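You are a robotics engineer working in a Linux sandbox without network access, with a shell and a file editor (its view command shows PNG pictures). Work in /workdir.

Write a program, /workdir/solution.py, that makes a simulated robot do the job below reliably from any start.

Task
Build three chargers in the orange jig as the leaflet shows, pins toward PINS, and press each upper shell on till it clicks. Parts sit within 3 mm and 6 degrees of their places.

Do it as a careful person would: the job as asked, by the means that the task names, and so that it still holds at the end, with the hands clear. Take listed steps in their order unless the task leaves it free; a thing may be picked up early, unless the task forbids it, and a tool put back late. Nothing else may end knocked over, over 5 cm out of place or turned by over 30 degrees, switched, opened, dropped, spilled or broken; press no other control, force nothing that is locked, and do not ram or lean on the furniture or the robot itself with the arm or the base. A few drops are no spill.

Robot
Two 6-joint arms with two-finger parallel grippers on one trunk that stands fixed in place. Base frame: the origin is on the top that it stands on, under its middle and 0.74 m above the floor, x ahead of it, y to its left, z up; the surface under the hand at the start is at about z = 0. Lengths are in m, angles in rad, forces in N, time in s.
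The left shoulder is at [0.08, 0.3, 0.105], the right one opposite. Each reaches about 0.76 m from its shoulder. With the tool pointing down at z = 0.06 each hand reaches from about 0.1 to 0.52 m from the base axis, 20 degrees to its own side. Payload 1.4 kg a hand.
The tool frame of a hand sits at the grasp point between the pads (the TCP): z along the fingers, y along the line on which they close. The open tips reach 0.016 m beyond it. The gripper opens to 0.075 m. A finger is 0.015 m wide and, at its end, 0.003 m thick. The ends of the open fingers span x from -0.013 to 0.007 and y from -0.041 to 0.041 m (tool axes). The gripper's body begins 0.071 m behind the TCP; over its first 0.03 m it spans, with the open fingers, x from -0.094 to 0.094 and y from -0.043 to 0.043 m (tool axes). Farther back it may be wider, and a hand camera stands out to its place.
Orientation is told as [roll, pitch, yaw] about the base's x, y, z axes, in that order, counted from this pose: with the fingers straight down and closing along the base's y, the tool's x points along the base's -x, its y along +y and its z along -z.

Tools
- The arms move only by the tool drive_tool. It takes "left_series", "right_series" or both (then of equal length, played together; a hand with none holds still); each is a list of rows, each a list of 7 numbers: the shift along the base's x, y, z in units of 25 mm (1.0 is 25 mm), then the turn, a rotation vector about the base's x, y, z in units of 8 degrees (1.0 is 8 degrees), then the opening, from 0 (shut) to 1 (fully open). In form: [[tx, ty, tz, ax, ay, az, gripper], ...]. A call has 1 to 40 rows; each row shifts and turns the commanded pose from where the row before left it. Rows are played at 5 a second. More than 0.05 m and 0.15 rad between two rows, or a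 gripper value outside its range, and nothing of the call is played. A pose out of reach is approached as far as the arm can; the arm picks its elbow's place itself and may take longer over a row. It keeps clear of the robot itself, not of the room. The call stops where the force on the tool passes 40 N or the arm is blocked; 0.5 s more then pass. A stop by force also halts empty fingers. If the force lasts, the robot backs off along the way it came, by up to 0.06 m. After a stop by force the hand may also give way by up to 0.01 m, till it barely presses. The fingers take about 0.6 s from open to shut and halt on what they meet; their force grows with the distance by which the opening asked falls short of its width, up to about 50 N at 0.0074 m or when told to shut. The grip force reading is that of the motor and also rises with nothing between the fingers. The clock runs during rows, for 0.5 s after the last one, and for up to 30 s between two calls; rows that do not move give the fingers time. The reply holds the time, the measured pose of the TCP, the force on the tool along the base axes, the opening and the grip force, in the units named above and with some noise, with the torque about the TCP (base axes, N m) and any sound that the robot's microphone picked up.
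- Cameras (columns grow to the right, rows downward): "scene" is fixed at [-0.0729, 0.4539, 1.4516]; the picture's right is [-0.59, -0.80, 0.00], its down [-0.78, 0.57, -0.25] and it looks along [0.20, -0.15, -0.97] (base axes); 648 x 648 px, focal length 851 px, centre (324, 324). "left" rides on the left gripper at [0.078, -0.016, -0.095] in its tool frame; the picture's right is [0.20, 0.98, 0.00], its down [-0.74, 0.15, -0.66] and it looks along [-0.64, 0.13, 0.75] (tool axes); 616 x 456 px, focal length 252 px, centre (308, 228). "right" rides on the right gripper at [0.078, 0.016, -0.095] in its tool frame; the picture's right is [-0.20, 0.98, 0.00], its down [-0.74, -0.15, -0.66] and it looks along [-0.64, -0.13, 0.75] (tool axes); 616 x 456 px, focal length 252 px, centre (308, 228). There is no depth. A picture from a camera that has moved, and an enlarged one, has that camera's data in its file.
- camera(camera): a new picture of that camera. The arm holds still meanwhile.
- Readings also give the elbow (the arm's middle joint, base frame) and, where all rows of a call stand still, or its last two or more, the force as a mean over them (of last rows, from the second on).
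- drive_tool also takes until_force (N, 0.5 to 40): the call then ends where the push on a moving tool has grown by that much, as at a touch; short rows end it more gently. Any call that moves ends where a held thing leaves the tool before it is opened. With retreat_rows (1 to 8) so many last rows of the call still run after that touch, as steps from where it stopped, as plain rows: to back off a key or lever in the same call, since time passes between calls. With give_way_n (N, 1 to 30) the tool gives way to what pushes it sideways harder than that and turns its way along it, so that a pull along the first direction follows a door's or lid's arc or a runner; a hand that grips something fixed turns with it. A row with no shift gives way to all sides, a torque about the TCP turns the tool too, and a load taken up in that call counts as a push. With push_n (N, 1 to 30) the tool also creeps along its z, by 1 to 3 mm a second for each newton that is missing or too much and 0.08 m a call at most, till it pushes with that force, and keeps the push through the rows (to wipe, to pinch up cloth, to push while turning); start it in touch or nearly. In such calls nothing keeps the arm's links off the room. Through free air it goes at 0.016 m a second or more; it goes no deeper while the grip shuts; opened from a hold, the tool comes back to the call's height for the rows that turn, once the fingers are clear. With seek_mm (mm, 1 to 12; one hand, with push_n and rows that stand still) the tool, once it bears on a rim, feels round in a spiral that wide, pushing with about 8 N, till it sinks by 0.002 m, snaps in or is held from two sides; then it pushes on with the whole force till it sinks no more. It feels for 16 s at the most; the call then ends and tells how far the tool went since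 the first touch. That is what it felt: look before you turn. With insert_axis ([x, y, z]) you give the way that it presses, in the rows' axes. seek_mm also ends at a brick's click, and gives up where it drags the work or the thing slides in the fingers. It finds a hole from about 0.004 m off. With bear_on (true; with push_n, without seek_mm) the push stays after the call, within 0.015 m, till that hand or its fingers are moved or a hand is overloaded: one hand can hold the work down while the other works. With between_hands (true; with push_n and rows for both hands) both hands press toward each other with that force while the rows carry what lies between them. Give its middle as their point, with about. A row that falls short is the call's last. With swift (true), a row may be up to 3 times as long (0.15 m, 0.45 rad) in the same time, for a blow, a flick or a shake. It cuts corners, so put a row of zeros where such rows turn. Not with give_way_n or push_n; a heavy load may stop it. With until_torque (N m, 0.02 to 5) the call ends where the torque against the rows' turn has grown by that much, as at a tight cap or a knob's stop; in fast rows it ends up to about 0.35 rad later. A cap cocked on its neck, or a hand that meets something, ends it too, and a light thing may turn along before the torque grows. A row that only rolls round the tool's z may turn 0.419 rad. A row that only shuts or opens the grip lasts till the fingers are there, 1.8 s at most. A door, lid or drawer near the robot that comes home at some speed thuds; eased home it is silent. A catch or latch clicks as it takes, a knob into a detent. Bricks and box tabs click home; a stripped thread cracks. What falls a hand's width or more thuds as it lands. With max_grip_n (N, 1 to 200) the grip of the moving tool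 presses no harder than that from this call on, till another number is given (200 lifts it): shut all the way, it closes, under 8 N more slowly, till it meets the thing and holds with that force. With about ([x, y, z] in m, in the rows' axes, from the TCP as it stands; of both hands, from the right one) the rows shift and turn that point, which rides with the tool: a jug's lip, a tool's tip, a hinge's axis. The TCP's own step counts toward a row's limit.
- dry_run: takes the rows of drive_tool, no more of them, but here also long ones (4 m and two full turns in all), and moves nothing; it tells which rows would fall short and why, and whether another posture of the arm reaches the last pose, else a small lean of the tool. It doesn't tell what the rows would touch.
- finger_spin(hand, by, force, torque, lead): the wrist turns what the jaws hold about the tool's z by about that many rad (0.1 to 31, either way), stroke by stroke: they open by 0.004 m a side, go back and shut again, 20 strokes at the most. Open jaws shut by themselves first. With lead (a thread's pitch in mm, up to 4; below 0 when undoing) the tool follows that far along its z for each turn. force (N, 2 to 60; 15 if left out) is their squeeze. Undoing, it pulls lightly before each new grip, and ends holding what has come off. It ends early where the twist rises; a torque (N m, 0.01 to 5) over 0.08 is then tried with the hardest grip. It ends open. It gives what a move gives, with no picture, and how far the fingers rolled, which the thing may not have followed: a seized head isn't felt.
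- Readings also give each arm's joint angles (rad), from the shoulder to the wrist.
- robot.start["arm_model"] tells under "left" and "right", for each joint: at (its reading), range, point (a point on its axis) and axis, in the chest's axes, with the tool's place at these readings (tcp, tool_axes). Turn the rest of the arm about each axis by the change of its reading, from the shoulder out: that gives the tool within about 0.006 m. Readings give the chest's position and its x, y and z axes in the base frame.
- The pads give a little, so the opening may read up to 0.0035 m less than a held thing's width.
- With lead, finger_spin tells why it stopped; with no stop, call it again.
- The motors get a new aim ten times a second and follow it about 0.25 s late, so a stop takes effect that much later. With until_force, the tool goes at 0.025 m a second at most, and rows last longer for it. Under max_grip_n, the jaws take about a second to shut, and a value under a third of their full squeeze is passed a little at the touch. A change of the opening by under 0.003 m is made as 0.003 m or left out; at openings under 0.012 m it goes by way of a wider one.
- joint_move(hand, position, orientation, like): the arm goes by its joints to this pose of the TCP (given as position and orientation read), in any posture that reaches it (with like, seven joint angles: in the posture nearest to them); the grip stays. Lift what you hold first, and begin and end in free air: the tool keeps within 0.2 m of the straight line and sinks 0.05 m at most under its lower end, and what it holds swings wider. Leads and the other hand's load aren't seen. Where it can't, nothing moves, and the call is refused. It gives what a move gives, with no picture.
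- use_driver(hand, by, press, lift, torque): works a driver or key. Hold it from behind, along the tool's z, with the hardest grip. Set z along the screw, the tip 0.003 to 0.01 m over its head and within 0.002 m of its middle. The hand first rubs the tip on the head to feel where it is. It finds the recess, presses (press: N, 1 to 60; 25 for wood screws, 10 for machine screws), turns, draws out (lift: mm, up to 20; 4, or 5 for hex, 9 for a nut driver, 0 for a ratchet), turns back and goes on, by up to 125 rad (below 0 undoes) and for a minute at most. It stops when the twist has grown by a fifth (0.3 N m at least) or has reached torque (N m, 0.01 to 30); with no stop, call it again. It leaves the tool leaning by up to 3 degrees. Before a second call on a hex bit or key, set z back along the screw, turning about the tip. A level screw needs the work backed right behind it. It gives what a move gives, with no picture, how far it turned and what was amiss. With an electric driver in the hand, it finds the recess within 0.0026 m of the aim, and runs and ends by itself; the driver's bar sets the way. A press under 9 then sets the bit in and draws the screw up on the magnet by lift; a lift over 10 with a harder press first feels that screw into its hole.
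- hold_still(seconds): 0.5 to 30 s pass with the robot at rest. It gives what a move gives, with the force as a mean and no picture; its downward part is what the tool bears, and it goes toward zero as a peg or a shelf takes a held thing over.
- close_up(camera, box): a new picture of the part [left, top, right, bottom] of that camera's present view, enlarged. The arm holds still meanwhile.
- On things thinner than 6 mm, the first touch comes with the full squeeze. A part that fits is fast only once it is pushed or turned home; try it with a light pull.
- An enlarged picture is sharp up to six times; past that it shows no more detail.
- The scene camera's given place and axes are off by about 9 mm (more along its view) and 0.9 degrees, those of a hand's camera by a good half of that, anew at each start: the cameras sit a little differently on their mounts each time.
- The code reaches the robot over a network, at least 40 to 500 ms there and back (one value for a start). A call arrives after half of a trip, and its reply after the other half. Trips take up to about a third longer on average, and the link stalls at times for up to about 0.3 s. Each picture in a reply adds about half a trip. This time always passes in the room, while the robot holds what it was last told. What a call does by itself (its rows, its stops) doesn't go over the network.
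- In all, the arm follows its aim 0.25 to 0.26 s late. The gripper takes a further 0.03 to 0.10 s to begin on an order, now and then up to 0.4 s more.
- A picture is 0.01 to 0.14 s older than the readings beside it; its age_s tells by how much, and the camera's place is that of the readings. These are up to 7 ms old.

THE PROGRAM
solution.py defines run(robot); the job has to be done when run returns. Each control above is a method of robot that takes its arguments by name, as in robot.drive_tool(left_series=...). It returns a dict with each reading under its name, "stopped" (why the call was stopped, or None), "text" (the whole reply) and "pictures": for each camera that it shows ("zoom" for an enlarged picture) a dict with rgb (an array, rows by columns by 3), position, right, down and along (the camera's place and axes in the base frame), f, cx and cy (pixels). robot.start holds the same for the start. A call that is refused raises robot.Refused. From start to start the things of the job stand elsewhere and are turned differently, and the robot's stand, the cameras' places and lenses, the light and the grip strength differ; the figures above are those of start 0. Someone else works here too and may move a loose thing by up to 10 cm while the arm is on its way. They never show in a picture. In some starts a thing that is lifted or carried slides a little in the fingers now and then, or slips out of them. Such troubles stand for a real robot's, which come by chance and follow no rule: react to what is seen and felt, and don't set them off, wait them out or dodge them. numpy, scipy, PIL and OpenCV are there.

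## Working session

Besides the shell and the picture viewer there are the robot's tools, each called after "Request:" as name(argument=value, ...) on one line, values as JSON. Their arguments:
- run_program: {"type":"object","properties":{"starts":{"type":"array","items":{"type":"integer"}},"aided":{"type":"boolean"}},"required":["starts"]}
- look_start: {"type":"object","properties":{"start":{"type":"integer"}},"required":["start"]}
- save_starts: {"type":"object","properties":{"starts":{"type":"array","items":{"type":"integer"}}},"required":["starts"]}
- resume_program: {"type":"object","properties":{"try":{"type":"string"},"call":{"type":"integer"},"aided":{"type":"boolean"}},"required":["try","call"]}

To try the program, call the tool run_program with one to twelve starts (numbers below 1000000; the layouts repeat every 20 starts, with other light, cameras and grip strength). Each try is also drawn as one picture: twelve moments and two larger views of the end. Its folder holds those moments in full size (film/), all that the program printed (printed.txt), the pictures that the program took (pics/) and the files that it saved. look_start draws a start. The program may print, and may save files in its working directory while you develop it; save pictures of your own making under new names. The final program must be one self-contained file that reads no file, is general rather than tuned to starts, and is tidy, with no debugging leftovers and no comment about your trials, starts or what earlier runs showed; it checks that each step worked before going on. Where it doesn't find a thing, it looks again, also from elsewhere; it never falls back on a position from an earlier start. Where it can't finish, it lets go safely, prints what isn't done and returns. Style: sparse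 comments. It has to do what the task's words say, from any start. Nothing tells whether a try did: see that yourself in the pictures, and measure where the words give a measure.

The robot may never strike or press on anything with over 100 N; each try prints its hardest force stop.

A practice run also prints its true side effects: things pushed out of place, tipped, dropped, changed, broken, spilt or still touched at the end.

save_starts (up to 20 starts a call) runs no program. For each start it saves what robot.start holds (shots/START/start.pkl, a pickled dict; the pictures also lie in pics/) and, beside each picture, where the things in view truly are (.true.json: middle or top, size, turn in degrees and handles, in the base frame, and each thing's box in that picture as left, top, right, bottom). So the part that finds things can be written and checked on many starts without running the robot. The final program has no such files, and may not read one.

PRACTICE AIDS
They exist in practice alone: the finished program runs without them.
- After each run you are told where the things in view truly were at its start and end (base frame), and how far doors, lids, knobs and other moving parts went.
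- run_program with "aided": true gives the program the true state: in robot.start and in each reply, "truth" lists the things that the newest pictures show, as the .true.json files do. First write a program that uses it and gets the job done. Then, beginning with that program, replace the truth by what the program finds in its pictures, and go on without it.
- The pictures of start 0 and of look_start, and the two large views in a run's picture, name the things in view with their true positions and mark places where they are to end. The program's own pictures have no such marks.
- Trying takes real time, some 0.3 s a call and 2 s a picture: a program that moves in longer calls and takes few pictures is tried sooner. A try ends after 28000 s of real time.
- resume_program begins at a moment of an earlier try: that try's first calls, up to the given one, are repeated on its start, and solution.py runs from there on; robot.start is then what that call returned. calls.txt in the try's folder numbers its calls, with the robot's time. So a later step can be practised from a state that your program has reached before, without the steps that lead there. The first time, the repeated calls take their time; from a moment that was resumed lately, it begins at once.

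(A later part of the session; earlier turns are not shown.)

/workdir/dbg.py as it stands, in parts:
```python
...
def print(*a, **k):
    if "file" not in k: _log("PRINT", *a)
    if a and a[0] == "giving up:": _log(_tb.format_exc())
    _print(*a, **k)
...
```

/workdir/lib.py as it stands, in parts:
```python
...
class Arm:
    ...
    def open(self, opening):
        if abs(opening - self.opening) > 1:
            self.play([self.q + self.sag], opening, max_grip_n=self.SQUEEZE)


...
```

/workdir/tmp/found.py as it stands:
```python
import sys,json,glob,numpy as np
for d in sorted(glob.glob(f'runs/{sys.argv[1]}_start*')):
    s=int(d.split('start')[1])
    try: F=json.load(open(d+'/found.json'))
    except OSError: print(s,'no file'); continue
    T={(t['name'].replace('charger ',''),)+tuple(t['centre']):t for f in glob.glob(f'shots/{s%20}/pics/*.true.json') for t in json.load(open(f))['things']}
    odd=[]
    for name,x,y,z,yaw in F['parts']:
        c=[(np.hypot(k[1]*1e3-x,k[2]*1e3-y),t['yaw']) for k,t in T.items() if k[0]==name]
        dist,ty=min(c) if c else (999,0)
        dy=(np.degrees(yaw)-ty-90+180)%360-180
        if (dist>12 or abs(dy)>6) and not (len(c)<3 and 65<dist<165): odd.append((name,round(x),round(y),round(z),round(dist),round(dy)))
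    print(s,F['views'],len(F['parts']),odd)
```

```bash
cd /workdir && python tmp/found.py 041
```

```text
145 [1, 2, 4, 6, 12, 12] 18 [('board', 371, 239, 4, 14, -2), ('port block', 440, 233, 4, 13, -1), ('port block', 451, 307, 4, 14, -1), ('upper shell', 200, -317, 4, 16, -2), ('pin block', 297, -389, 4, 27, -1), ('pin block', 300, -464, 4, 29, -1), ('heat shield', 372, -386, 4, 22, -1), ('pin block', 297, -311, 4, 21, -2), ('heat shield', 373, -307, 4, 17, -2), ('port block', 434, 157, 4, 13, -1), ('heat shield', 381, -458, 4, 16, -1)]
165 [1, 1, 3, 3, 12, 12] 18 [('lower shell', 216, 369, 4, 55, 2), ('lower shell', 211, 293, 4, 53, 2), ('lower shell', 207, 217, 4, 50, 3), ('board', 329, 286, 4, 55, 3), ('board', 325, 210, 4, 52, 3), ('port block', 393, 281, 4, 62, 2), ('port block', 402, 357, 4, 61, 3), ('board', 334, 362, 4, 57, 2), ('port block', 385, 208, 4, 64, -1), ('upper shell', 180, -277, 4, 39, 2), ('upper shell', 189, -353, 4, 53, 2), ('pin block', 282, -342, 4, 46, 2), ('pin block', 274, -267, 4, 48, 2), ('heat shield', 356, -334, 4, 42, 3), ('pin block', 290, -417, 4, 46, 3), ('heat shield', 352, -256, 4, 43, 2), ('heat shield', 370, -406, 4, 41, 3)]
181 [1, 2, 3, 3, 4, 4] 18 [('upper shell', 266, 18, 4, 14, -1), ('heat shield', 391, -121, 4, 15, -1), ('heat shield', 420, -52, 4, 16, -1)]
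185 [1, 2, 3, 5, 7, 7] 18 [('lower shell', 257, 290, 4, 26, -2), ('lower shell', 247, 215, 4, 26, -1), ('lower shell', 267, 366, 4, 26, -2), ('board', 374, 275, 4, 22, -2), ('board', 383, 350, 4, 22, -2), ('board', 367, 208, 4, 31, -1), ('port block', 443, 274, 4, 28, 1), ('port block', 454, 348, 4, 27, -2), ('upper shell', 218, -282, 4, 24, -2), ('upper shell', 221, -359, 4, 56, -1), ('pin block', 315, -354, 4, 18, -1), ('pin block', 310, -279, 4, 17, -2), ('pin block', 318, -430, 4, 19, -1), ('heat shield', 394, -344, 4, 25, -1), ('heat shield', 391, -269, 4, 26, -2), ('port block', 439, 189, 4, 20, -2), ('heat shield', 389, -425, 4, 18, -1)]
187 [1, 2, 3, 5, 12, 12] 18 [('lower shell', 239, 340, 4, 12, 2), ('lower shell', 266, 269, 4, 14, 2), ('board', 323, 452, 4, 15, 2), ('board', 350, 381, 4, 16, 2), ('board', 378, 308, 4, 17, 2), ('port block', 443, 333, 4, 19, 2), ('port block', 416, 402, 4, 16, 3), ('upper shell', 281, -204, 4, 63, 2), ('pin block', 364, -292, 4, 16, 2), ('pin block', 374, -217, 4, 16, 2), ('pin block', 384, -142, 4, 17, 3), ('heat shield', 452, -235, 4, 13, 2), ('port block', 386, 473, 4, 16, 3), ('upper shell', 298, -126, 4, 18, 2), ('heat shield', 468, -159, 4, 16, 1)]
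190 [1, 1, 4, 4, 4, 4] 18 [('lower shell', 186, 348, 4, 49, 0), ('lower shell', 198, 500, 4, 73, 0), ('lower shell', 192, 423, 4, 49, 0), ('board', 303, 338, 4, 49, 0), ('port block', 370, 332, 4, 52, 0), ('board', 309, 414, 4, 50, 0), ('board', 315, 489, 4, 73, 0), ('port block', 382, 412, 4, 46, 1), ('port block', 388, 487, 4, 73, 0), ('upper shell', 293, -178, 4, 12, 1), ('pin block', 341, -351, 4, 14, 1), ('pin block', 359, -275, 4, 16, 0), ('pin block', 381, -202, 4, 15, 0)]
192 [2, 2, 3, 3, 4, 4] 18 [('lower shell', 264, 201, 4, 13, -1), ('lower shell', 289, 130, 4, 14, -2), ('pin block', 299, -313, 4, 25, -2), ('upper shell', 204, -312, 4, 16, -2), ('pin block', 298, -388, 4, 28, -1), ('pin block', 297, -464, 4, 30, -1), ('heat shield', 369, -314, 4, 21, -1), ('heat shield', 376, -386, 4, 15, -1), ('heat shield', 373, -460, 4, 20, -1)]
193 [1, 2, 4, 4, 4, 4] 18 [('pin block', 322, -237, 4, 18, 0), ('pin block', 339, -310, 4, 17, 0), ('pin block', 310, -165, 4, 17, -1), ('heat shield', 383, -149, 4, 13, -1), ('heat shield', 400, -223, 4, 13, -1), ('heat shield', 415, -296, 4, 12, 0)]
196 [1, 1, 4, 4, 8, 8] 18 []
199 [1, 2, 4, 5, 12, 12] 18 [('board', 380, 362, 4, 12, 2), ('port block', 436, 275, 4, 15, 3), ('port block', 423, 202, 4, 16, 2), ('upper shell', 255, -291, 4, 14, 2), ('heat shield', 420, -247, 4, 15, 2), ('heat shield', 441, -320, 4, 17, 3), ('heat shield', 460, -393, 4, 17, 3)]
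205 no file
212 [1, 2, 3, 3, 4, 4] 18 [('pin block', 301, -322, 4, 24, 0), ('upper shell', 207, -324, 4, 16, 0), ('pin block', 303, -397, 4, 25, 1), ('pin block', 305, -473, 4, 24, 1), ('heat shield', 381, -322, 4, 14, 0), ('heat shield', 382, -398, 4, 14, 1), ('heat shield', 382, -473, 4, 14, 1)]
```

```bash
cd /workdir; ls runs/041_start205 runs/041_start205/pics; cat runs/041_start205/log.txt | head -50; cat runs/041_start205/printed.txt | tail -20; grep -n "def calibrate" -A75 src/d_arm.py
```

```text
runs/041_start205:
calls.txt
film
film.png
log.txt
pics
printed.txt
solution.py

runs/041_start205/pics:
000_left.json
000_left.png
000_right.json
000_right.png
000_scene.json
000_scene.png
002_zoom.json
002_zoom.png
005_zoom.json
005_zoom.png
007_zoom.json
007_zoom.png
010_zoom.json
010_zoom.png
   1      1    l move0 111111 at [399.1 300.2 134.6] miss 0.8 -0.1 0.4 2 -2 -2 | dq [ 1.  2. -4.  1.  2. -1.] sag [ 0.  1. -2.  0.  1. -0.] F [-4.3, -0.8, -1.6] w 74.9
   1      1    l open 75 -> 74.9 0.1
   2      3     best #2 fingers 0.46/157 at [393.94 300.79 141.52] d 5.2 0.6 -6.9 -3 -1 -0
   2      3 mount 78.1 -15.0 -95.0 -600 -486 1305
   3      7    l move15 111111 at [180.7 444.  134.8] miss 0.4 -0.6 0.2 -6 1 7 | dq [-0.  4. -3.  4. -3.  7.] sag [ 0.  2. -3.  2. -0.  2.] F [2.3, 1.2, 1.3] w 74.9
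   3      7    l open 75 -> 74.9 0.0
   4      9     best #4 fingers 0.44/111 at [172.13 448.63 134.64] d 2.1 9.5 0.2 -5 5 6
   4      9 mount 78.1 -15.0 -95.0 -600 -486 1305
   5     12    l move15 111111 at [303.4 202.1 133.9] miss 0.8 0.3 1.1 5 -7 -11 | dq [ 4. -2. -3.  0.  7. -7.] sag [ 2.  1. -4.  2.  2. -0.] F [-2.7, 2.1, -2.1] w 74.9
   5     12    l open 75 -> 74.9 0.1
   6     14     best #6 fingers 0.48/157 at [297.18 205.83 143.88] d 7.2 1.2 -10.0 -4 2 -0
   6     14 mount 78.1 -15.0 -95.0 -600 -486 1305
   7     16    l move10 111111 at [305.3 424.5 134.3] miss 0.9 -1.2 0.7 -0 -10 5 | dq [ 1. -7.  4. -6. -5.  6.] sag [ 2. -1. -2. -0.  0.  2.] F [-1.6, -2.1, -1.1] w 74.9
   7     16    l open 75 -> 74.9 0.1
   8     19     best #8 fingers 0.51/159 at [299.08 422.46 143.19] d 6.6 1.0 -8.8 -2 2 -0
   8     19 mount 78.1 -15.0 -95.0 -600 -486 1305
Traceback (most recent call last):
  File "solution.py", line 1528, in run
    for arm in st.arms: st.calibrate(arm)
                        ~~~~~~~~~~~~^^^^^
  File "solution.py", line 982, in calibrate
    raise Trouble("the fingers don't show against the background")
<run_path>.Trouble: the fingers don't show against the background
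149:    def calibrate(self):
150-        """Finds how the camera sits on the hand from the outline of the fingers; tells whether they showed well."""
151-        for opening, shift in ((75, 6), (30, 1), (75, 0.5)):
152-            self.open(opening)
153-            view = self.picture(put(self.tool(), box((7, -20), (-48, 48), (FINGERTIP, -25))))
154-            fingers = view.things[0]
155-            steps = span(2.5 * shift, 1.5)
156-            shifts = box(steps, steps, [0])
157-            groups = [np.array([pose(view.camera[:3, :3] @ np.add(s, (0, 0, z))) @ fingers.at for s in shifts])
158-                      for z in span(2 * shift, 3)]
159-            fit = view.best_fit(fingers, groups, [shift] * 3 + [0.004] * 3, blur=3)
160-            if fit.share < 0.65:
161-                return False
162-            self.mount = inv(fit.at) @ view.camera
163-        return True
164-
165-    def rows(self, path, split=True):
166-        """The rows that take the aim through joint angles."""
167-        rows, last = [], self.chain.forward(self.aim)[0]
168-        for q in path:
169-            T = self.chain.forward(q)[0]
170-            step = shift_between(last, T)
171-            parts = 1 + split * int(max(np.linalg.norm(step[:3]) / 45, np.linalg.norm(step[3:]) / 0.14))
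172-            rows += [np.r_[step[:3] / 25 / parts, np.degrees(step[3:]) / 8 / parts, self.opening / 75].tolist()] * parts
173-            last = T
174-        return rows
175-
176-    def play(self, path, opening=None, lag=40, **options):
177-        """Drives the aim through joint angles and then sets the fingers; the hand may end `lag` off its aim."""
178-        path = np.clip(path, self.chain.low + 0.01, self.chain.high - 0.01)
179-        rows = self.rows(path)
180-        self.aim, self.opening = path[-1], self.opening if opening is None else opening
181-        rows.append([0] * 6 + [self.opening / 75])
182-        short = False
183-        for first in range(0, len(rows), 40):
184-            self.take(self.call("drive_tool", **{self.name + "_series": rows[first:first + 40]}, **options))
185-            short |= "out of reach" in self.reply["text"]
186-            if self.reply["stopped"]:
187-                self.aim = self.q
188-                raise Trouble(f"the {self.name} arm {self.reply['stopped']}")
189-        off = np.linalg.norm(shift_between(self.read, self.chain.forward(self.aim)[0]) * Chain.WEIGHTS)
190-        if short or off > lag:
191-            self.aim = self.q + self.sag
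192-        if off > lag:
193-            raise Trouble(f"the {self.name} arm fell short")
194-
195-    def reach_for(self, q, joints=True, via=(), free=True):
196-        """Moves the chosen joints to q, aiming beyond it by their friction."""
197-        start = self.q
198-        way = np.sign(q - (via[-1] if len(via) else start)) * joints
199-        aim = np.where(joints, q + self.sag + way * self.friction, start + self.sag)
200-        self.play([v + self.sag for v in via] + [aim], lag=25 if free else 45)
201-        if free:
202-            short = np.clip((q - self.q) * joints, -0.015, 0.015)
203-            self.sag = np.clip(self.sag + 0.35 * short, -0.04, 0.04)
204-            self.friction = np.clip(self.friction + 0.1 * way * short, 0.4 * self.FRICTION, 2.5 * self.FRICTION)
205-
206-    def line(self, goal, speed, start=None):
207-        """Joint angles on the way to a pose, swinging round the arm's base; `speed` is in mm a row."""
208-        q = self.q if start is None else start
209-        ends = [self.chain.forward(j)[0] for j in (q, self.joints_for(goal)[0])]
210-        bearings = [self.bearing(T) for T in ends]
211-        A, B = [flat(0, 0, 0, -b) @ pose(-self.base) @ T for b, T in zip(bearings, ends)]
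212-        step, swing = shift_between(A, B), bearings[1] - bearings[0]
213-        yaws = [yaw_of(T @ FINGERS_DOWN) for T in (A, B)]
214-        lean = twist(inv(flat(0, 0, 0, -yaws[0]) @ A) @ flat(0, 0, 0, -yaws[1]) @ B)[3:]
215-        length = np.linalg.norm(np.r_[step[:3], swing * max(A[0, 3], B[0, 3]), 250 * np.diff(yaws), 250 * lean])
216-        path = []
217-        for t in np.linspace(0, 1, int(1.3 * length / speed) + 2)[1:]:
218-            t = t - 0.6 * np.sin(2 * np.pi * t) / (2 * np.pi)
219-            T = flat(0, 0, 0, t * (yaws[1] - yaws[0])) @ A @ pose(turn=t * lean)
220-            T[:3, 3] = A[:3, 3] + t * step[:3]
221-            q = self.chain.solve(flat(*self.base, bearings[0] + t * swing) @ T, q)[0]
222-            path.append(q)
223-        return path
224-
```

```bash
cd /workdir; cat src/e_job.py
```

```text
# ---------------------------------------------------------------- the job

ALL_ROUND = np.arange(12) * np.pi / 6
LEANS = (0, 0.17, -0.17, 0.3, -0.3, 0.42)
TIPS = flat(0, 0, FINGERTIP)


def hold(kind, turn, lean):
    """The tool's pose in the frame of a part that it grips."""
    tips = flat(*kind.tips, turn) @ pose((0, 0, 5 * abs(np.sin(lean))), (0, -lean, 0))
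    return tips @ TIPS @ FINGERS_DOWN


def squared(part):
    """A part's pose with some of its roll taken out, as the closing fingers will turn it."""
    tips = pose(part.kind.tips)
    return part.at @ tips @ pose(turn=(np.clip(-0.3 * part.at[2, 1], -0.2, 0.2), 0, 0)) @ inv(tips)


def level(T, height):
    return flat(T[0, 3], T[1, 3], height, yaw_of(T))


def jig_guesses(view):
    """Where a jig-sized patch of orange shows, likeliest first."""
    x, y = np.meshgrid(np.arange(0, 640, 4.0), np.arange(-700, 700, 4.0), indexing="ij")
    rgb, seen = view.colours(np.dstack([x, y, np.full_like(x, JIG_TOP)]))
    orange = (rgb[..., 0] > 1.4 * rgb[..., 1]) & (rgb[..., 0] > 1.6 * rgb[..., 2]) & (rgb[..., 0] > 40)
    votes = (seen * (1.0 * orange - greenish(rgb))).astype(np.float32)
    u, v = np.meshgrid(span(144, 4), span(144, 4), indexing="ij")
    yaws = span(np.pi / 2, 0.035)
    plates = [(abs(u * np.cos(a) + v * np.sin(a)) < 76) & (abs(v * np.cos(a) - u * np.sin(a)) < 118) for a in yaws]
    sums = np.array([cv2.filter2D(votes, -1, plate.astype(np.float32)) for plate in plates])
    sums[:, (x < 150) | (x > 480)] = 0
    for _ in range(2):
        k, i, j = np.unravel_index(sums.argmax(), sums.shape)
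        if sums[k, i, j] > 600:
            yield flat(x[i, j], y[i, j], JIG_TOP, yaws[k])
        sums[:, np.hypot(x - x[i, j], y - y[i, j]) < 250] = 0


class Station:
    def __init__(self, robot):
        self.robot = robot
        self.arms = [Arm(robot, "left"), Arm(robot, "right")]
        self.active = None
        self.jig = None
        self.places = []
        self.loose = []
        self.bays = [{} for _ in BAYS]
        self.hooded, self.closed = set(), set()
        self.setbacks = 0

    def parts(self):
        return self.loose + [part for bay in self.bays for part in bay.values()]

    def lacking(self, kind):
        return sum(part.kind is kind for part in self.parts()) < len(BAYS)

    def in_bay(self, part):
        return covers(self.jig, part.at) and not part.fallen

    def seat(self, kind, bay):
        shell = self.bays[bay].get(LOWER)
        return (shell.at if shell else self.jig.at @ flat(0, BAYS[bay], 0)) @ pose(kind.seat)

    # -- looking

    def lookout(self, arm, x, y, back=60):
        """A pose from which the hand's camera overlooks a place; near the arm's base the hand tips inward for that."""
        bearing = arm.bearing(flat(x, y, 0))
        radius = np.clip(np.hypot(x - arm.base[0], y - arm.base[1]) - back, 155, 360)
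        return flat(*arm.base, bearing) @ pose((radius, 0, 135), (0, max(0, 185 - radius) / 200, 0)) @ FINGERS_DOWN

    def nearest(self, at):
        return min(self.arms, key=lambda arm: apart(pose(arm.base), at))

    def park(self, arm):
        arm.travel(self.lookout(arm, arm.base[0] + 160, 1.63 * arm.base[1]))

    def use(self, arm):
        if self.active not in (None, arm):
            self.park(self.active)
        self.active = arm
        return arm

    def look(self, arm, focus=None):
        view = arm.picture(focus)
        view.things += [self.jig] * (self.jig is not None) + self.parts()
        self.refresh(arm, view)
        return view

    def refresh(self, arm, view):
        view.things[0].at, view.camera = arm.tool(), arm.tool() @ arm.mount
        if arm.held:
            arm.held.at = arm.tool() @ arm.grip

    def overlook(self, x, y, back=60):
        arm = self.use(self.nearest(flat(x, y, 0)))
        arm.travel(self.lookout(arm, x, y, back))
        return self.look(arm)

    def calibrate(self, arm):
        for x, y in ((400, 0), (160, 0.63), (300, -0.4), (300, 0.5)):
            arm.travel(self.lookout(arm, arm.base[0] + x, (1 + y) * arm.base[1]))
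            if arm.calibrate():
                return self.park(arm)
        raise Trouble("the fingers don't show against the background")

    def first_sight(self, arm, jig, turns):
        """Fits the jig from a hand whose readings are not corrected yet."""
        for back, aside in ((20, 0), (60, 40), (20, -40)):
            self.use(arm).travel(self.lookout(arm, *put(jig.at, (0, aside, 0))[:2], back))
            view = self.look(arm)
            fit, turn = max(((view.sweep(jig, turn), turn) for turn in turns), key=lambda pair: pair[0].evidence)
            if fit.share > 0.75 and fit.count >= 40:
                jig.at = jig.at @ flat(0, 0, 0, turn)
                arm.learn(jig.at, fit)
                return True
        return False

    def find_jig(self):
        views = itertools.chain([View(self.robot.camera(camera="scene")["pictures"]["scene"])],
                                (self.overlook(300, y) for y in (150, -150, 350, -350, 0)))
        for view in views:
            for at in jig_guesses(view):
                jig, near = Thing(jig_shape(), at), self.nearest(at)
                if self.first_sight(near, jig, (0, np.pi)):
                    self.jig = jig
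                    self.first_sight(self.arms[near is self.arms[0]], jig, (0,))
                    self.places = [put(jig.at, (x, y, 0))[:2] for y in (300, -300, 200, -200, 420, -420, 0)
                                   for x in (-50, 90)]
                    return
        raise Trouble("the jig wasn't found")

    def floor_under(self, view, part):
        x, y = part.shape.size[:2] / 2 + 8
        around = [(u * x, v * y, 0) for u, v, _ in box(span(1, 0.25), span(1, 0.25), [0]) if max(abs(u), abs(v)) == 1]
        rgb, seen = view.colours(put(level(part.at, 0), around))
        return 0 if (greenish(rgb) & seen).sum() > 0.6 * seen.sum() else TRAY_FLOOR

    def facing(self, view, part, fit, slack, heading):
        """Of a fit and its reverse, the one nearer to a heading, unless the other looks clearly more like the part."""
        fits = [fit, view.fit(part, fit.at @ flat(0, 0, 0, np.pi), slack)]
        fits.sort(key=lambda f: -np.cos(yaw_of(f.at) - heading))
        return fits[int(view.unlikeness(part, fits[0].at) > 1.15 * view.unlikeness(part, fits[1].at))]

    def spot(self, view, lenient=False):
        """Notes the loose parts within reach that a view shows, after a closer look at each."""
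        guesses = []
        for kind in filter(self.lacking, STEPS):
            for at in view.patches(kind):
                if apart(at, self.jig.at) < 560 and not any(covers(other, at) for other in self.parts() + [self.jig]):
                    part = Thing(kind.shape, at, kind)
                    fit = view.search(part, at, ASTRAY, 10, ALL_ROUND)
                    part.at = fit.at
                    if fit.share > 0.65 and view.unlikeness(part, fit.at) < 1.5 * kind.unlike:
                        guesses.append((fit.evidence, part))
        tried = []
        for _, part in sorted(guesses, key=lambda guess: -guess[0]):
            rivals = self.parts() + [other for other in tried if other.kind is part.kind]
            if self.lacking(part.kind) and not any(covers(other, part.at) for other in rivals):
                tried.append(part)
                view = self.look(self.active, corners(part, 10))
                fit = view.search(part, part.at, ASTRAY, 8, ALL_ROUND)
                fit = self.facing(view, part, fit, ASTRAY, yaw_of(self.jig.at))
                if view.shows(part, fit, lenient) and fit.at[2, 3] < TRAY_FLOOR + 9:
                    part.at = fit.at
                    part.at = part.home = level(fit.at, self.floor_under(view, part))
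                    if any(self.ways(part.kind, part.at, LEANS)):
                        self.loose.append(part)

    def hunt(self, part):
        """Looks round a lost part's last pose for it, as it may lie or lean on something, and notes it if it shows."""
        x, y = part.at[:2, 3]
        arm = self.use(self.nearest(part.at))
        arm.open(75)
        for back, aside in ((10, 0), (-10, 45), (40, -45)):
            arm.travel(self.lookout(arm, x, y + aside, back))
            view = self.look(arm, corners(Thing(part.shape, level(part.at, 10)), 70))
            if covers(self.jig, part.at):
                self.sight_jig(arm, view)
            for pixel in view.strays(part, 80):
                fit = view.leaning(part, pixel, (20, 30, 40) if covers(self.jig, pose(view.onto(pixel, 20))) else (10, 20))
                if view.shows(part, fit) and lowest(part, fit.at) > -6:
                    part.at, part.fallen, part.lost = fit.at, True, False
                    return self.loose.append(part)

    def stock(self, kind):
        """The loose parts of a kind; looks about, first for one that was lost, while some are unknown."""
        for part in [part for part in self.loose if part.kind is kind and part.lost]:
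            self.loose.remove(part)
            self.places.append(part.at[:2, 3])
            self.spot(self.overlook(*self.places[-1]))
            if self.lacking(kind):
                self.hunt(part)
        for lenient, back in [(False, 60)] * len(self.places) + [(True, 95)] * len(self.places):
            if not self.lacking(kind):
                break
            self.places = self.places[1:] + self.places[:1]
            self.spot(self.overlook(*self.places[-1], back), lenient)
        return [part for part in self.loose if part.kind is kind]

    def sight_jig(self, arm, view):
        """Corrects an arm's readings by the jig, and tells whether that showed."""
        better = lambda fit, other: other if other.share > fit.share + 0.07 and other.found > 0.8 * fit.found else fit
        fit = view.fit(self.jig, self.jig.at, (4, 4, 4, 0.015, 0.015, 0.015), (10, 5, 2))
        if fit.share < 0.7:
            fit = better(fit, view.search(self.jig, self.jig.at, (5, 5, 5, 0.02, 0.02, 0.02), 12))
        if fit.share < 0.6:
            fit = better(fit, view.sweep(self.jig))
        if fit.share >= 0.5:
            arm.learn(self.jig.at, fit)
            self.refresh(arm, view)
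        return fit.share >= 0.5

    def sight_held(self, arm, view):
        """Checks how the part sits in the fingers, and follows it if it has slid."""
        part = arm.held
        if not arm.holds():
            raise Trouble(f"the {part.kind.name} slipped out")
        fit = view.fit(part, part.at, FIRM, (4, 2))
        for spread, tilt in ((3, 0.1), (9, 0.5)):
            if fit.share < 0.72:
                other = view.slid(part, spread, tilt)
                way = np.linalg.norm(twist(inv(fit.at) @ other.at) * [1, 1, 1, 35, 35, 35])
                if other.share > fit.share + min(0.1 + 0.025 * way, 0.25) and other.found > 1.1 * fit.found:
                    fit = other
        if fit.share > 0.45 and view.gap(part, part.at, fit.at) > 0.5:
            arm.regrip(fit.at)

    def sight_bay(self, arm, bay, part):
        """Looks at a bay and at the part that the hand holds or has let go there."""
        centre = self.jig.at @ flat(0, BAYS[bay], 0)
        view = self.look(arm, np.vstack([put(centre, box((-62, 62), (-30, 30), (0, 16))), corners(part)]))
        if not self.sight_jig(arm, view):
            raise Trouble("the jig doesn't show where it was")
        if arm.held:
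            self.sight_held(arm, view)
            if np.linalg.norm(twist(arm.grip @ arm.hold)[3:]) > 0.25:
                raise Trouble(f"the {part.kind.name} has tilted in the fingers")
        shell = self.bays[bay].get(LOWER)
        if shell and part.kind is not UPPER:
            shell.at = view.fit(shell, centre, (0.3, 0.3, 0.05, 0.001, 0.001, 0.003), (3, 2)).at
        return view

    def sight_loose(self, arm, part):
        if self.in_bay(part) and self.sight_jig(arm, self.look(arm, corners(part, 50))):
            return
        for spread in (14, 32):
            view = self.look(arm, corners(part, spread))
            fit = view.search(part, part.at, FALLEN if part.fallen else RESTING, spread)
            fit = view.polish(part, fit) if part.fallen else self.facing(view, part, fit, RESTING, yaw_of(part.at))
            if fit.share >= 0.6 and view.unlikeness(part, fit.at) < LENIENCY * part.kind.unlike:
                break
        else:
            raise Trouble(f"the {part.kind.name} isn't where it was")
        if part.fallen:
            part.at = fit.at
        elif np.cos(yaw_of(fit.at) - yaw_of(part.at)) < 0:
            part.at = level(fit.at, part.at[2, 3])
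            raise Replan
        else:
            arm.learn(level(fit.at, part.at[2, 3]), fit, slice(2, 3))
            part.at = level(arm.tool() @ arm.mount @ inv(view.camera) @ fit.at, part.at[2, 3])

    # -- planning

    def admits(self, arm, hand):
        """Whether an arm reaches a pose, and the gripper's body stays above the parts there."""
        body = put(hand, box((-94, 94), (-43, 43), [-71]))
        return all(p[2] > (55 if covers(self.jig, pose(p)) else 20) for p in body) and arm.reaches(hand)

    def ways(self, kind, at, leans):
        """The arms and holds with which a part at a pose can be reached, the squarest first."""
        pitch = np.arcsin(at[2, 0])
        for lean, turn in itertools.product(leans, (0, np.pi)):
            grip = hold(kind, turn, lean - np.cos(turn) * (pitch - np.clip(pitch, -0.25, 0.25)))
            for arm in sorted(self.arms, key=lambda a: apart(pose(a.base), at)):
                if apart(pose(arm.base), at) < 540 + 250 * lean and self.admits(arm, at @ grip):
                    yield arm, grip, lean

    def direct(self, kind, at, goal):
        return next((way for way in self.ways(kind, at, LEANS[:3]) if way[0].reaches(goal @ way[1])), None)

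    def next_move(self, kind, parts, bays):
        for part in parts:
            if part.fallen or self.in_bay(part):
                bay = min(bays, key=lambda k: apart(part.at, self.seat(kind, k)))
                return part, bay, None if part.fallen else self.direct(kind, part.at, self.seat(kind, bay))
        plans = [[self.direct(kind, part.at, self.seat(kind, bay)) for bay in bays] for part in parts]
        cost = np.array([[(1000 * abs(plan[2]) if plan else 2000) + (apart(part.at, self.seat(kind, bay)) / 100) ** 2
                          for plan, bay in zip(row, bays)] for row, part in zip(plans, parts)])
        i, j = min(zip(*linear_sum_assignment(cost)), key=lambda pair: cost[pair])
        return parts[i], bays[j], plans[i][j]

    def bare_spots(self, kind):
        """Places on the bare table with room for a part."""
        length, breadth = kind.shape.size[:2] / 2 + (12, 23)
        room = box(np.linspace(-length, max(length, 37), 14), np.linspace(-breadth, breadth, 9), [0])
        for x, y in ((170, 0), (170, 130), (170, -130), (430, 0), (430, 150), (430, -150)):
            view = self.overlook(x, y)
            spots = [flat(x + u, y + v, 0, yaw) for u, v, yaw in box(span(40, 20), span(80, 20), span(1.6, 0.4))]
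            for spot in sorted(spots, key=lambda s: abs(yaw_of(s)) + apart(s, flat(x, y, 0)) / 100):
                rgb, seen = view.colours(put(spot, room))
                if np.hypot(*spot[:2, 3]) > 155 and (greenish(rgb) & seen).all():
                    yield spot

    def stopover(self, part, goal):
        """An arm, a hold and a level place from which the part can then be taken to its goal."""
        ways = list(self.ways(part.kind, squared(part), LEANS))
        for spot in itertools.chain([part.home] * part.fallen, self.bare_spots(part.kind) if ways else ()):
            if self.direct(part.kind, spot, goal):
                for arm, grip, _ in ways:
                    if self.admits(arm, spot @ grip):
                        return arm, grip, spot
        raise Trouble(f"no way was found to bring the {part.kind.name} within reach")

    # -- handling

    def pick(self, arm, part, grip):
        kind = part.kind
        self.use(arm).open(kind.width + (9 if part.fallen or self.setbacks % 3 else 16))
        hand = lambda: squared(part) @ grip
        across = hand()[:3, 1]
        rise = pose((max(kind.shape.size[2], 20) + 12 - kind.tips[2]) * unit([0, 0, 1] - across[2] * across))
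        arm.travel(rise @ hand())
        for _ in range(3):
            self.sight_loose(arm, part)
            if np.abs(arm.miss(rise @ hand(), np.eye(4)) * [1, 1, 1, 50, 50, 80]).max() < 5:
                break
            if not arm.reaches(hand()):
                raise Replan
            arm.go(rise @ hand())
        arm.go(hand(), 5, free=not part.fallen)
        if part.fallen or arm.miss(hand(), TIPS)[2] > -9:
            for care, tries in ((1, 8), (0.5, 3)):
                arm.settle(hand(), TIPS, care * np.array([0.6, 0.6, 1.3, 30, 30, 35]), tries, free=not part.fallen)
        if part.fallen:
            arm.play([arm.aim], 0, max_grip_n=arm.SQUEEZE)
        elif (np.abs(arm.miss(hand(), TIPS)[:3]) > (4, 4, 3)).any():
            raise Trouble(f"the fingers didn't get down beside the {kind.name}")
        else:
            part.home = part.home if self.in_bay(part) else part.at
            arm.open(0)
        arm.held, arm.hold = part, grip
        arm.regrip(part.at, play=(20, 0, 20, 0, 1, 0))
        if not arm.holds():
            raise Trouble(f"the fingers missed the {kind.name}")
        self.sight_held(arm, self.look(arm, corners(part, 5)))

    def release(self, arm):
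        kind, arm.held = arm.held.kind, None
        arm.open(kind.width + 7)
        arm.go(raised(arm.tool(), 24), 5, free=False)

    def set_down(self, arm, spot):
        part, hand = arm.held, spot @ arm.hold
        over = lambda height: raised(hand, height + spot[2, 3] - lowest(part, hand @ arm.grip))
        arm.travel(over(24))
        self.sight_held(arm, self.look(arm, corners(part, 5)))
        arm.go(over(-3), 3, free=False)
        part.at, part.fallen = level(arm.tool() @ arm.grip, spot[2, 3]), False
        self.release(arm)

    def hand_for(self, arm, bay, offset):
        """The tool's pose that puts the held part at an offset from its seat."""
        return self.seat(arm.held.kind, bay) @ offset @ inv(arm.grip)

    def steer(self, arm, bay, offset, free=True):
        """Brings the held part to an offset from its seat, correcting and looking in turn."""
        kind = arm.held.kind
        if abs(arm.miss(self.hand_for(arm, bay, offset), arm.grip)[2]) > 4:
            arm.go(self.hand_for(arm, bay, offset), 4, free)
        for _ in range(4):
            arm.settle(self.hand_for(arm, bay, offset), arm.grip, kind.weights, free=free)
            if arm.miss(self.hand_for(arm, bay, offset), arm.grip)[2] < -4:
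                raise Trouble(f"something is in the {kind.name}'s way")
            self.sight_bay(arm, bay, arm.held)
            if np.linalg.norm(arm.miss(self.hand_for(arm, bay, offset), arm.grip) * kind.weights) < 1.3:
                break

    def hood(self, arm, bay):
        """Gets the upper shell over the blocks: one corner goes down wide of them, is drawn in, and the rest follows."""
        side = np.sign(put(inv(self.seat(UPPER, bay)), arm.base)[1])
        tilt, wide = np.array([-0.095 * side, -0.055, 0]), (-2.2, 2.2 * side)
        weights = UPPER.weights * [1, 1, 2, 1, 2.2, 1]
        hand = lambda xy, height, share=1: self.hand_for(arm, bay, pose((*xy, height), share * tilt))
        for snug in np.array([(0.9, 1.2), (0.9, 1.2), (0.9, 0.5), (0.9, 1.8), (0.3, 0.9), (1.4, 1.5)]) * [1, -side]:
            if bay in self.hooded:
                self.peek(arm, bay, side)
            self.hooded.add(bay)
            self.steer(arm, bay, pose((*wide, 16.8), tilt))
            arm.nudge(hand(wide, 11.6), arm.grip, weights)
            arm.settle(hand(snug, 11.6), arm.grip, weights, tries=3, free=False)
            for height, share in ((10.2, 1), (8.6, 0.9), (7.6, 0.45), (7, 0)):
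                arm.nudge(hand(snug, height, share), arm.grip, weights, free=False)
            self.sight_bay(arm, bay, arm.held)
            if self.over_blocks(arm.held, bay):
                return
        raise Trouble("the upper shell won't go over the blocks")

    def over_blocks(self, upper, bay):
        return (self.offset(upper, bay) < (4, 4, 10.3)).all() and (upper.at - self.seat(UPPER, bay))[2, 3] < 9.3

    def peek(self, arm, bay, side):
        """Holds the upper shell aside to see whether its last go has dragged the heat shield."""
        over, aside = (self.hand_for(arm, bay, flat(0, y, 30)) for y in (0, 68 * side))
        arm.go(raised(arm.tool(), (over - arm.tool())[2, 3]), 4, free=False)
        arm.go(aside, 10)
        if self.shifted(self.sight_bay(arm, bay, arm.held), bay, self.bays[bay][SHIELD]):
            self.loose.append(self.bays[bay].pop(SHIELD))
            self.hooded.remove(bay)
            raise Trouble("the heat shield has shifted")
        arm.go(over, 10)
        self.sight_bay(arm, bay, arm.held)

    def shifted(self, view, bay, shield):
        """Whether the heat shield, which has no guides along the board, stands off its place; notes where it is."""
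        seat = self.seat(SHIELD, bay)
        fits = [view.on_level(shield, seat @ flat(x, 0, 0), seat[2, 3]) for x in span(6, 1.5)]
        fit = max(fits, key=lambda f: f.evidence)
        if fit.share > 0.5 and abs((inv(seat) @ fit.at)[0, 3]) > 1.8:
            shield.at = level(fit.at, seat[2, 3])
            return True
        return False

    def offset(self, part, bay):
        """How far a part's corners are from where they belong, along each axis of its seat."""
        return np.abs(put(inv(self.seat(part.kind, bay)) @ part.at - np.eye(4), part.shape.pts)).max(0)

    def seated(self, arm, view, bay):
        """Whether the held part is so far down in its seat that it may be let go."""
        part, kind = arm.held, arm.held.kind
        seat, height = self.seat(kind, bay), self.offset(part, bay)[2]
        down = height < kind.drop
        # A small part's distance shows poorly in a picture, but here it stands at its entry or in its seat.
        if kind in (PIN, PORT, SHIELD) and (-2.4 < height - kind.entry < 4.5 or down and kind is SHIELD):
            fit = view.on_level(part, part.at, seat[2, 3] + (0 if down else kind.entry - 0.2))
            if fit.share > 0.45:
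                arm.regrip(fit.at)
        x, y, _ = self.offset(part, bay)
        return down and y < 3 and x < (1.6 if kind is SHIELD else 3.5)

    def insert(self, arm, bay):
        part, kind = arm.held, arm.held.kind
        arm.clicked = False
        high = flat(0, 0, kind.entry + (21 if kind is UPPER else 14))
        for move in (arm.travel, arm.go):
            move(self.hand_for(arm, bay, high))
            self.sight_bay(arm, bay, part)
            if np.linalg.norm(arm.miss(self.hand_for(arm, bay, high), arm.grip)[:3]) < 5:
                break
        for x, y in [(-0.5, 0)] * 2 + [(-1.3, 0), (-0.5, 0), (-1.8, 0), (0.2, 0), (-0.8, 0.7), (-0.8, -0.7)]:
            if kind is UPPER and not self.over_blocks(part, bay):
                self.hood(arm, bay)
            self.steer(arm, bay, flat(x, y, kind.entry + 3), free=kind is not UPPER)
            arm.creep(self.hand_for(arm, bay, flat(x, y, -2.5)), arm.grip, kind.weights)
            if self.seated(arm, self.sight_bay(arm, bay, part), bay):
                break
        else:
            raise Trouble(f"the {kind.name} won't go into its seat")
        self.release(arm)
        self.confirm(arm, bay, part)
        self.loose.remove(part)
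        part.at, self.bays[bay][kind] = self.seat(kind, bay), part

    def confirm(self, arm, bay, part):
        """Looks whether a part that was let go in its seat has settled there."""
        view, seat = self.sight_bay(arm, bay, part), self.seat(part.kind, bay)
        if part.kind is SHIELD and self.shifted(view, bay, part):
            raise Replan
        part.at = seat
        fit = view.on_level(part, seat, seat[2, 3])
        if fit.share < 0.6:
            other = view.search(part, part.at, ASTRAY, 12)
            fit = other if other.share > 0.75 else fit
        part.at = fit.at
        off = (self.offset(part, bay) > (3, 3, part.kind.drop + 0.8)).any()
        if off and fit.share > 0.6 and view.gap(part, seat, fit.at) > 2:
            raise Trouble(f"the {part.kind.name} isn't seated")

    def close(self, arm, bay, grip):
        for x in (0, -25, 25, 0):
            over = self.seat(UPPER, bay) @ flat(x, 0, UPPER.shape.size[2] + 7 - UPPER.tips[2]) @ grip
            arm.go(raised(over, 8), 4)
            arm.open(0)
            arm.settle(over, TIPS, (0.5, 0.5, 0.3, 20, 20, 5), tries=4)
            arm.press(32)
            if arm.clicked:
                arm.open(UPPER.width)
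                self.confirm(arm, bay, self.bays[bay][UPPER])
                return self.closed.add(bay)

    def recover(self, arm):
        """Puts back a part that is still in the fingers, and tells whether that worked."""
        arm.sag = arm.sag_aloft
        for _ in range(3):
            try:
                if arm.holds():
                    self.set_down(arm, arm.held.home)
                    return True
            except Trouble as trouble:
                print(trouble)
        arm.held = None
        arm.open(min(75, max(arm.width + 8, arm.opening)))
        return False

    def bring(self, part, bay, plan):
        """Puts a part into its bay or, with no plan for that, onto a place from which there is one."""
        if plan is None:
            arm, grip, spot = self.stopover(part, self.seat(part.kind, bay))
            self.pick(arm, part, grip)
            return self.set_down(arm, spot)
        arm, grip, _ = plan
        self.pick(arm, part, grip)
        self.insert(arm, bay)
        if part.kind is UPPER:
            self.close(arm, bay, grip)

    def attempt(self, kind):
        """Tries to get one more part of a kind into the jig; tells whether there was one to try with."""
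        part = None
        try:
            parts = self.stock(kind)
            if not parts:
                return False
            part, bay, plan = self.next_move(kind, parts, [k for k, bay in enumerate(self.bays) if kind not in bay])
            self.bring(part, bay, plan)
            self.setbacks = 0
        except Replan:
            pass
        except Trouble as trouble:
            print(f"{trouble}; trying again")
            self.setbacks += 1
            if not self.recover(self.active) and part in self.loose:
                part.lost = True
        return True

    def build(self):
        for arm in self.arms:
            self.calibrate(arm)
        self.find_jig()
        tries = Counter()
        while any(len(bay) < len(STEPS) for bay in self.bays):
            kind = next(kind for kind in STEPS if any(kind not in bay for bay in self.bays))
            tries[kind] += 1
            if tries[kind] > 16 or not self.attempt(kind):
                raise Trouble(f"not every {kind.name} is in its place")

    def finish(self):
        for arm in self.arms:
            try:
                self.recover(arm)
                self.park(arm)
            except Trouble as trouble:
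                print(trouble)
        for k, bay in enumerate(self.bays):
            missing = [kind.name for kind in STEPS if kind not in bay] + ["click"] * (k not in self.closed)
            print(f"charger {k + 1}:", "not done, it lacks its " + ", ".join(missing) if missing else "done")


def run(robot):
    station = Station(robot)
    try:
        station.build()
    except Exception as trouble:
        print("giving up:", trouble)
    station.finish()
```

```bash
cd /workdir; cat ov.py | head -60; python -c "
from PIL import Image
import glob
fs=['runs/041_start205/pics/000_left.png','runs/041_start205/pics/000_right.png','runs/041_start205/pics/002_zoom.png','runs/041_start205/pics/007_zoom.png']
ims=[Image.open(f).convert('RGB') for f in fs]
print([i.size for i in ims])
W=max(i.size[0] for i in ims);H=max(i.size[1] for i in ims)
o=Image.new('RGB',(2*W,2*H))
for k,i in enumerate(ims): o.paste(i,((k%2)*W,(k//2)*H))
o.save('tmp/mo.png')
"; cat runs/041_start205/pics/002_zoom.json;  cat runs/041_start205/pics/000_left.json
```

```text
"""python ov.py run n [n...] : overlay of the fits of picture n -> tmp/ov.png"""
import sys, pickle, glob, json
from lib import *
from PIL import Image
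np.set_printoptions(precision=2, suppress=True, linewidth=200)
KINDS = {k.name: k for k in STEPS}
JIG = jig_shape()
class Run:
    def __init__(s, d):
        s.d = d if d.startswith("runs") else "runs/" + d
        s.rec = pickle.load(open(s.d + "/rec.pkl", "rb"))
    def raw(s, n):
        name, kw, rep = s.rec["calls"][n - 1]
        (key, p), = rep["pictures"].items()
        k = sum(1 for c in s.rec["calls"][:n - 1] if c[2]["pictures"])
        f = sorted((g for g in glob.glob(f"{s.d}/pics/*.png") if "/000_" not in g), key=lambda g: int(g.split("/")[-1].split("_")[0]))[k]
        return dict(p, rgb=np.array(Image.open(f).convert("RGB")))
    def thing(s, name, at, width):
        if name == "jig": return Thing(JIG, at)
        if name == "fingers": return Thing(finger_shape(width), at)
        return Thing(KINDS[name].shape, at, KINDS[name])
    def fits(s, n): return [f for f in s.rec["fits"] if f["n"] == n]
    def setup(s, f):
        t = s.thing(f["name"], f["was"], f["width"])
        v = View(s.raw(f["n"]), f["camera"], [s.thing(a, b, f["width"]) for a, b in f["things"]] + [t])
        return v, t
def draw(img, v, t, at, k):
    pts, normal, step, edge = v.edges(t, at)
    if not len(pts): return
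    uv = v.project(put(at, pts)); off, q = v.hits(uv, normal, step, 3)
    for p, n, o, qq in zip(uv, normal, off, q):
        good = ((qq > 0) & (np.abs(o) < 1.2)).any()
        c = (0, 255, 0) if good else (255, 0, 255) if qq[0] > 0 else (255, 0, 0)
        a = (p + 0.5) * k - 0.5; tng = np.array([-n[1], n[0]]) * 2
        cv2.line(img, tuple(np.rint((a - tng) * 16).astype(int)), tuple(np.rint((a + tng) * 16).astype(int)), c, 1, cv2.LINE_AA, 4)
if __name__ == "__main__":
    r = Run(sys.argv[1]); outs = []
    ns = [a for a in sys.argv[2:] if not a.startswith("-")]
    k = 2 if len(ns) == 1 else 1.25 if len(ns) <= 4 else 0.8
    for n in map(int, ns):
        img = cv2.resize(r.raw(n)["rgb"], None, fx=k, fy=k, interpolation=cv2.INTER_CUBIC)
        if "-r" not in sys.argv:
            for f in r.fits(n):
                v, t = r.setup(f); draw(img, v, t, f["at"], k)
        cv2.putText(img, str(n), (5, 18), 0, 0.6, (255, 255, 0), 2); outs.append(img)
    cols = 1 if len(outs) == 1 else 2 if len(outs) <= 4 else 3
    h, w = max(o.shape[0] for o in outs), max(o.shape[1] for o in outs)
    M = np.zeros((h * -(-len(outs) // cols), w * cols, 3), np.uint8)
    for i, o in enumerate(outs): M[i // cols * h:i // cols * h + o.shape[0], i % cols * w:i % cols * w + o.shape[1]] = o
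    Image.fromarray(M).save("tmp/ov.png")
[(616, 456), (616, 456), (616, 456), (616, 456)]
{"position": [0.3213, 0.2853, 0.2295], "right": [-0.2038, 0.979, -0.0003], "down": [0.74, 0.1543, 0.6547], "along": [0.641, 0.1333, -0.756], "f": 582.5, "cx": 326.5, "cy": 203.7, "age_s": 0.111}{"position": [0.3206, 0.2813, 0.2156], "right": [-0.2044, 0.9789, -0.0007], "down": [0.7482, 0.1567, 0.6448], "along": [0.6312, 0.1313, -0.7644], "f": 251.7, "cx": 308.0, "cy": 228.0, "age_s": 0.109}
```

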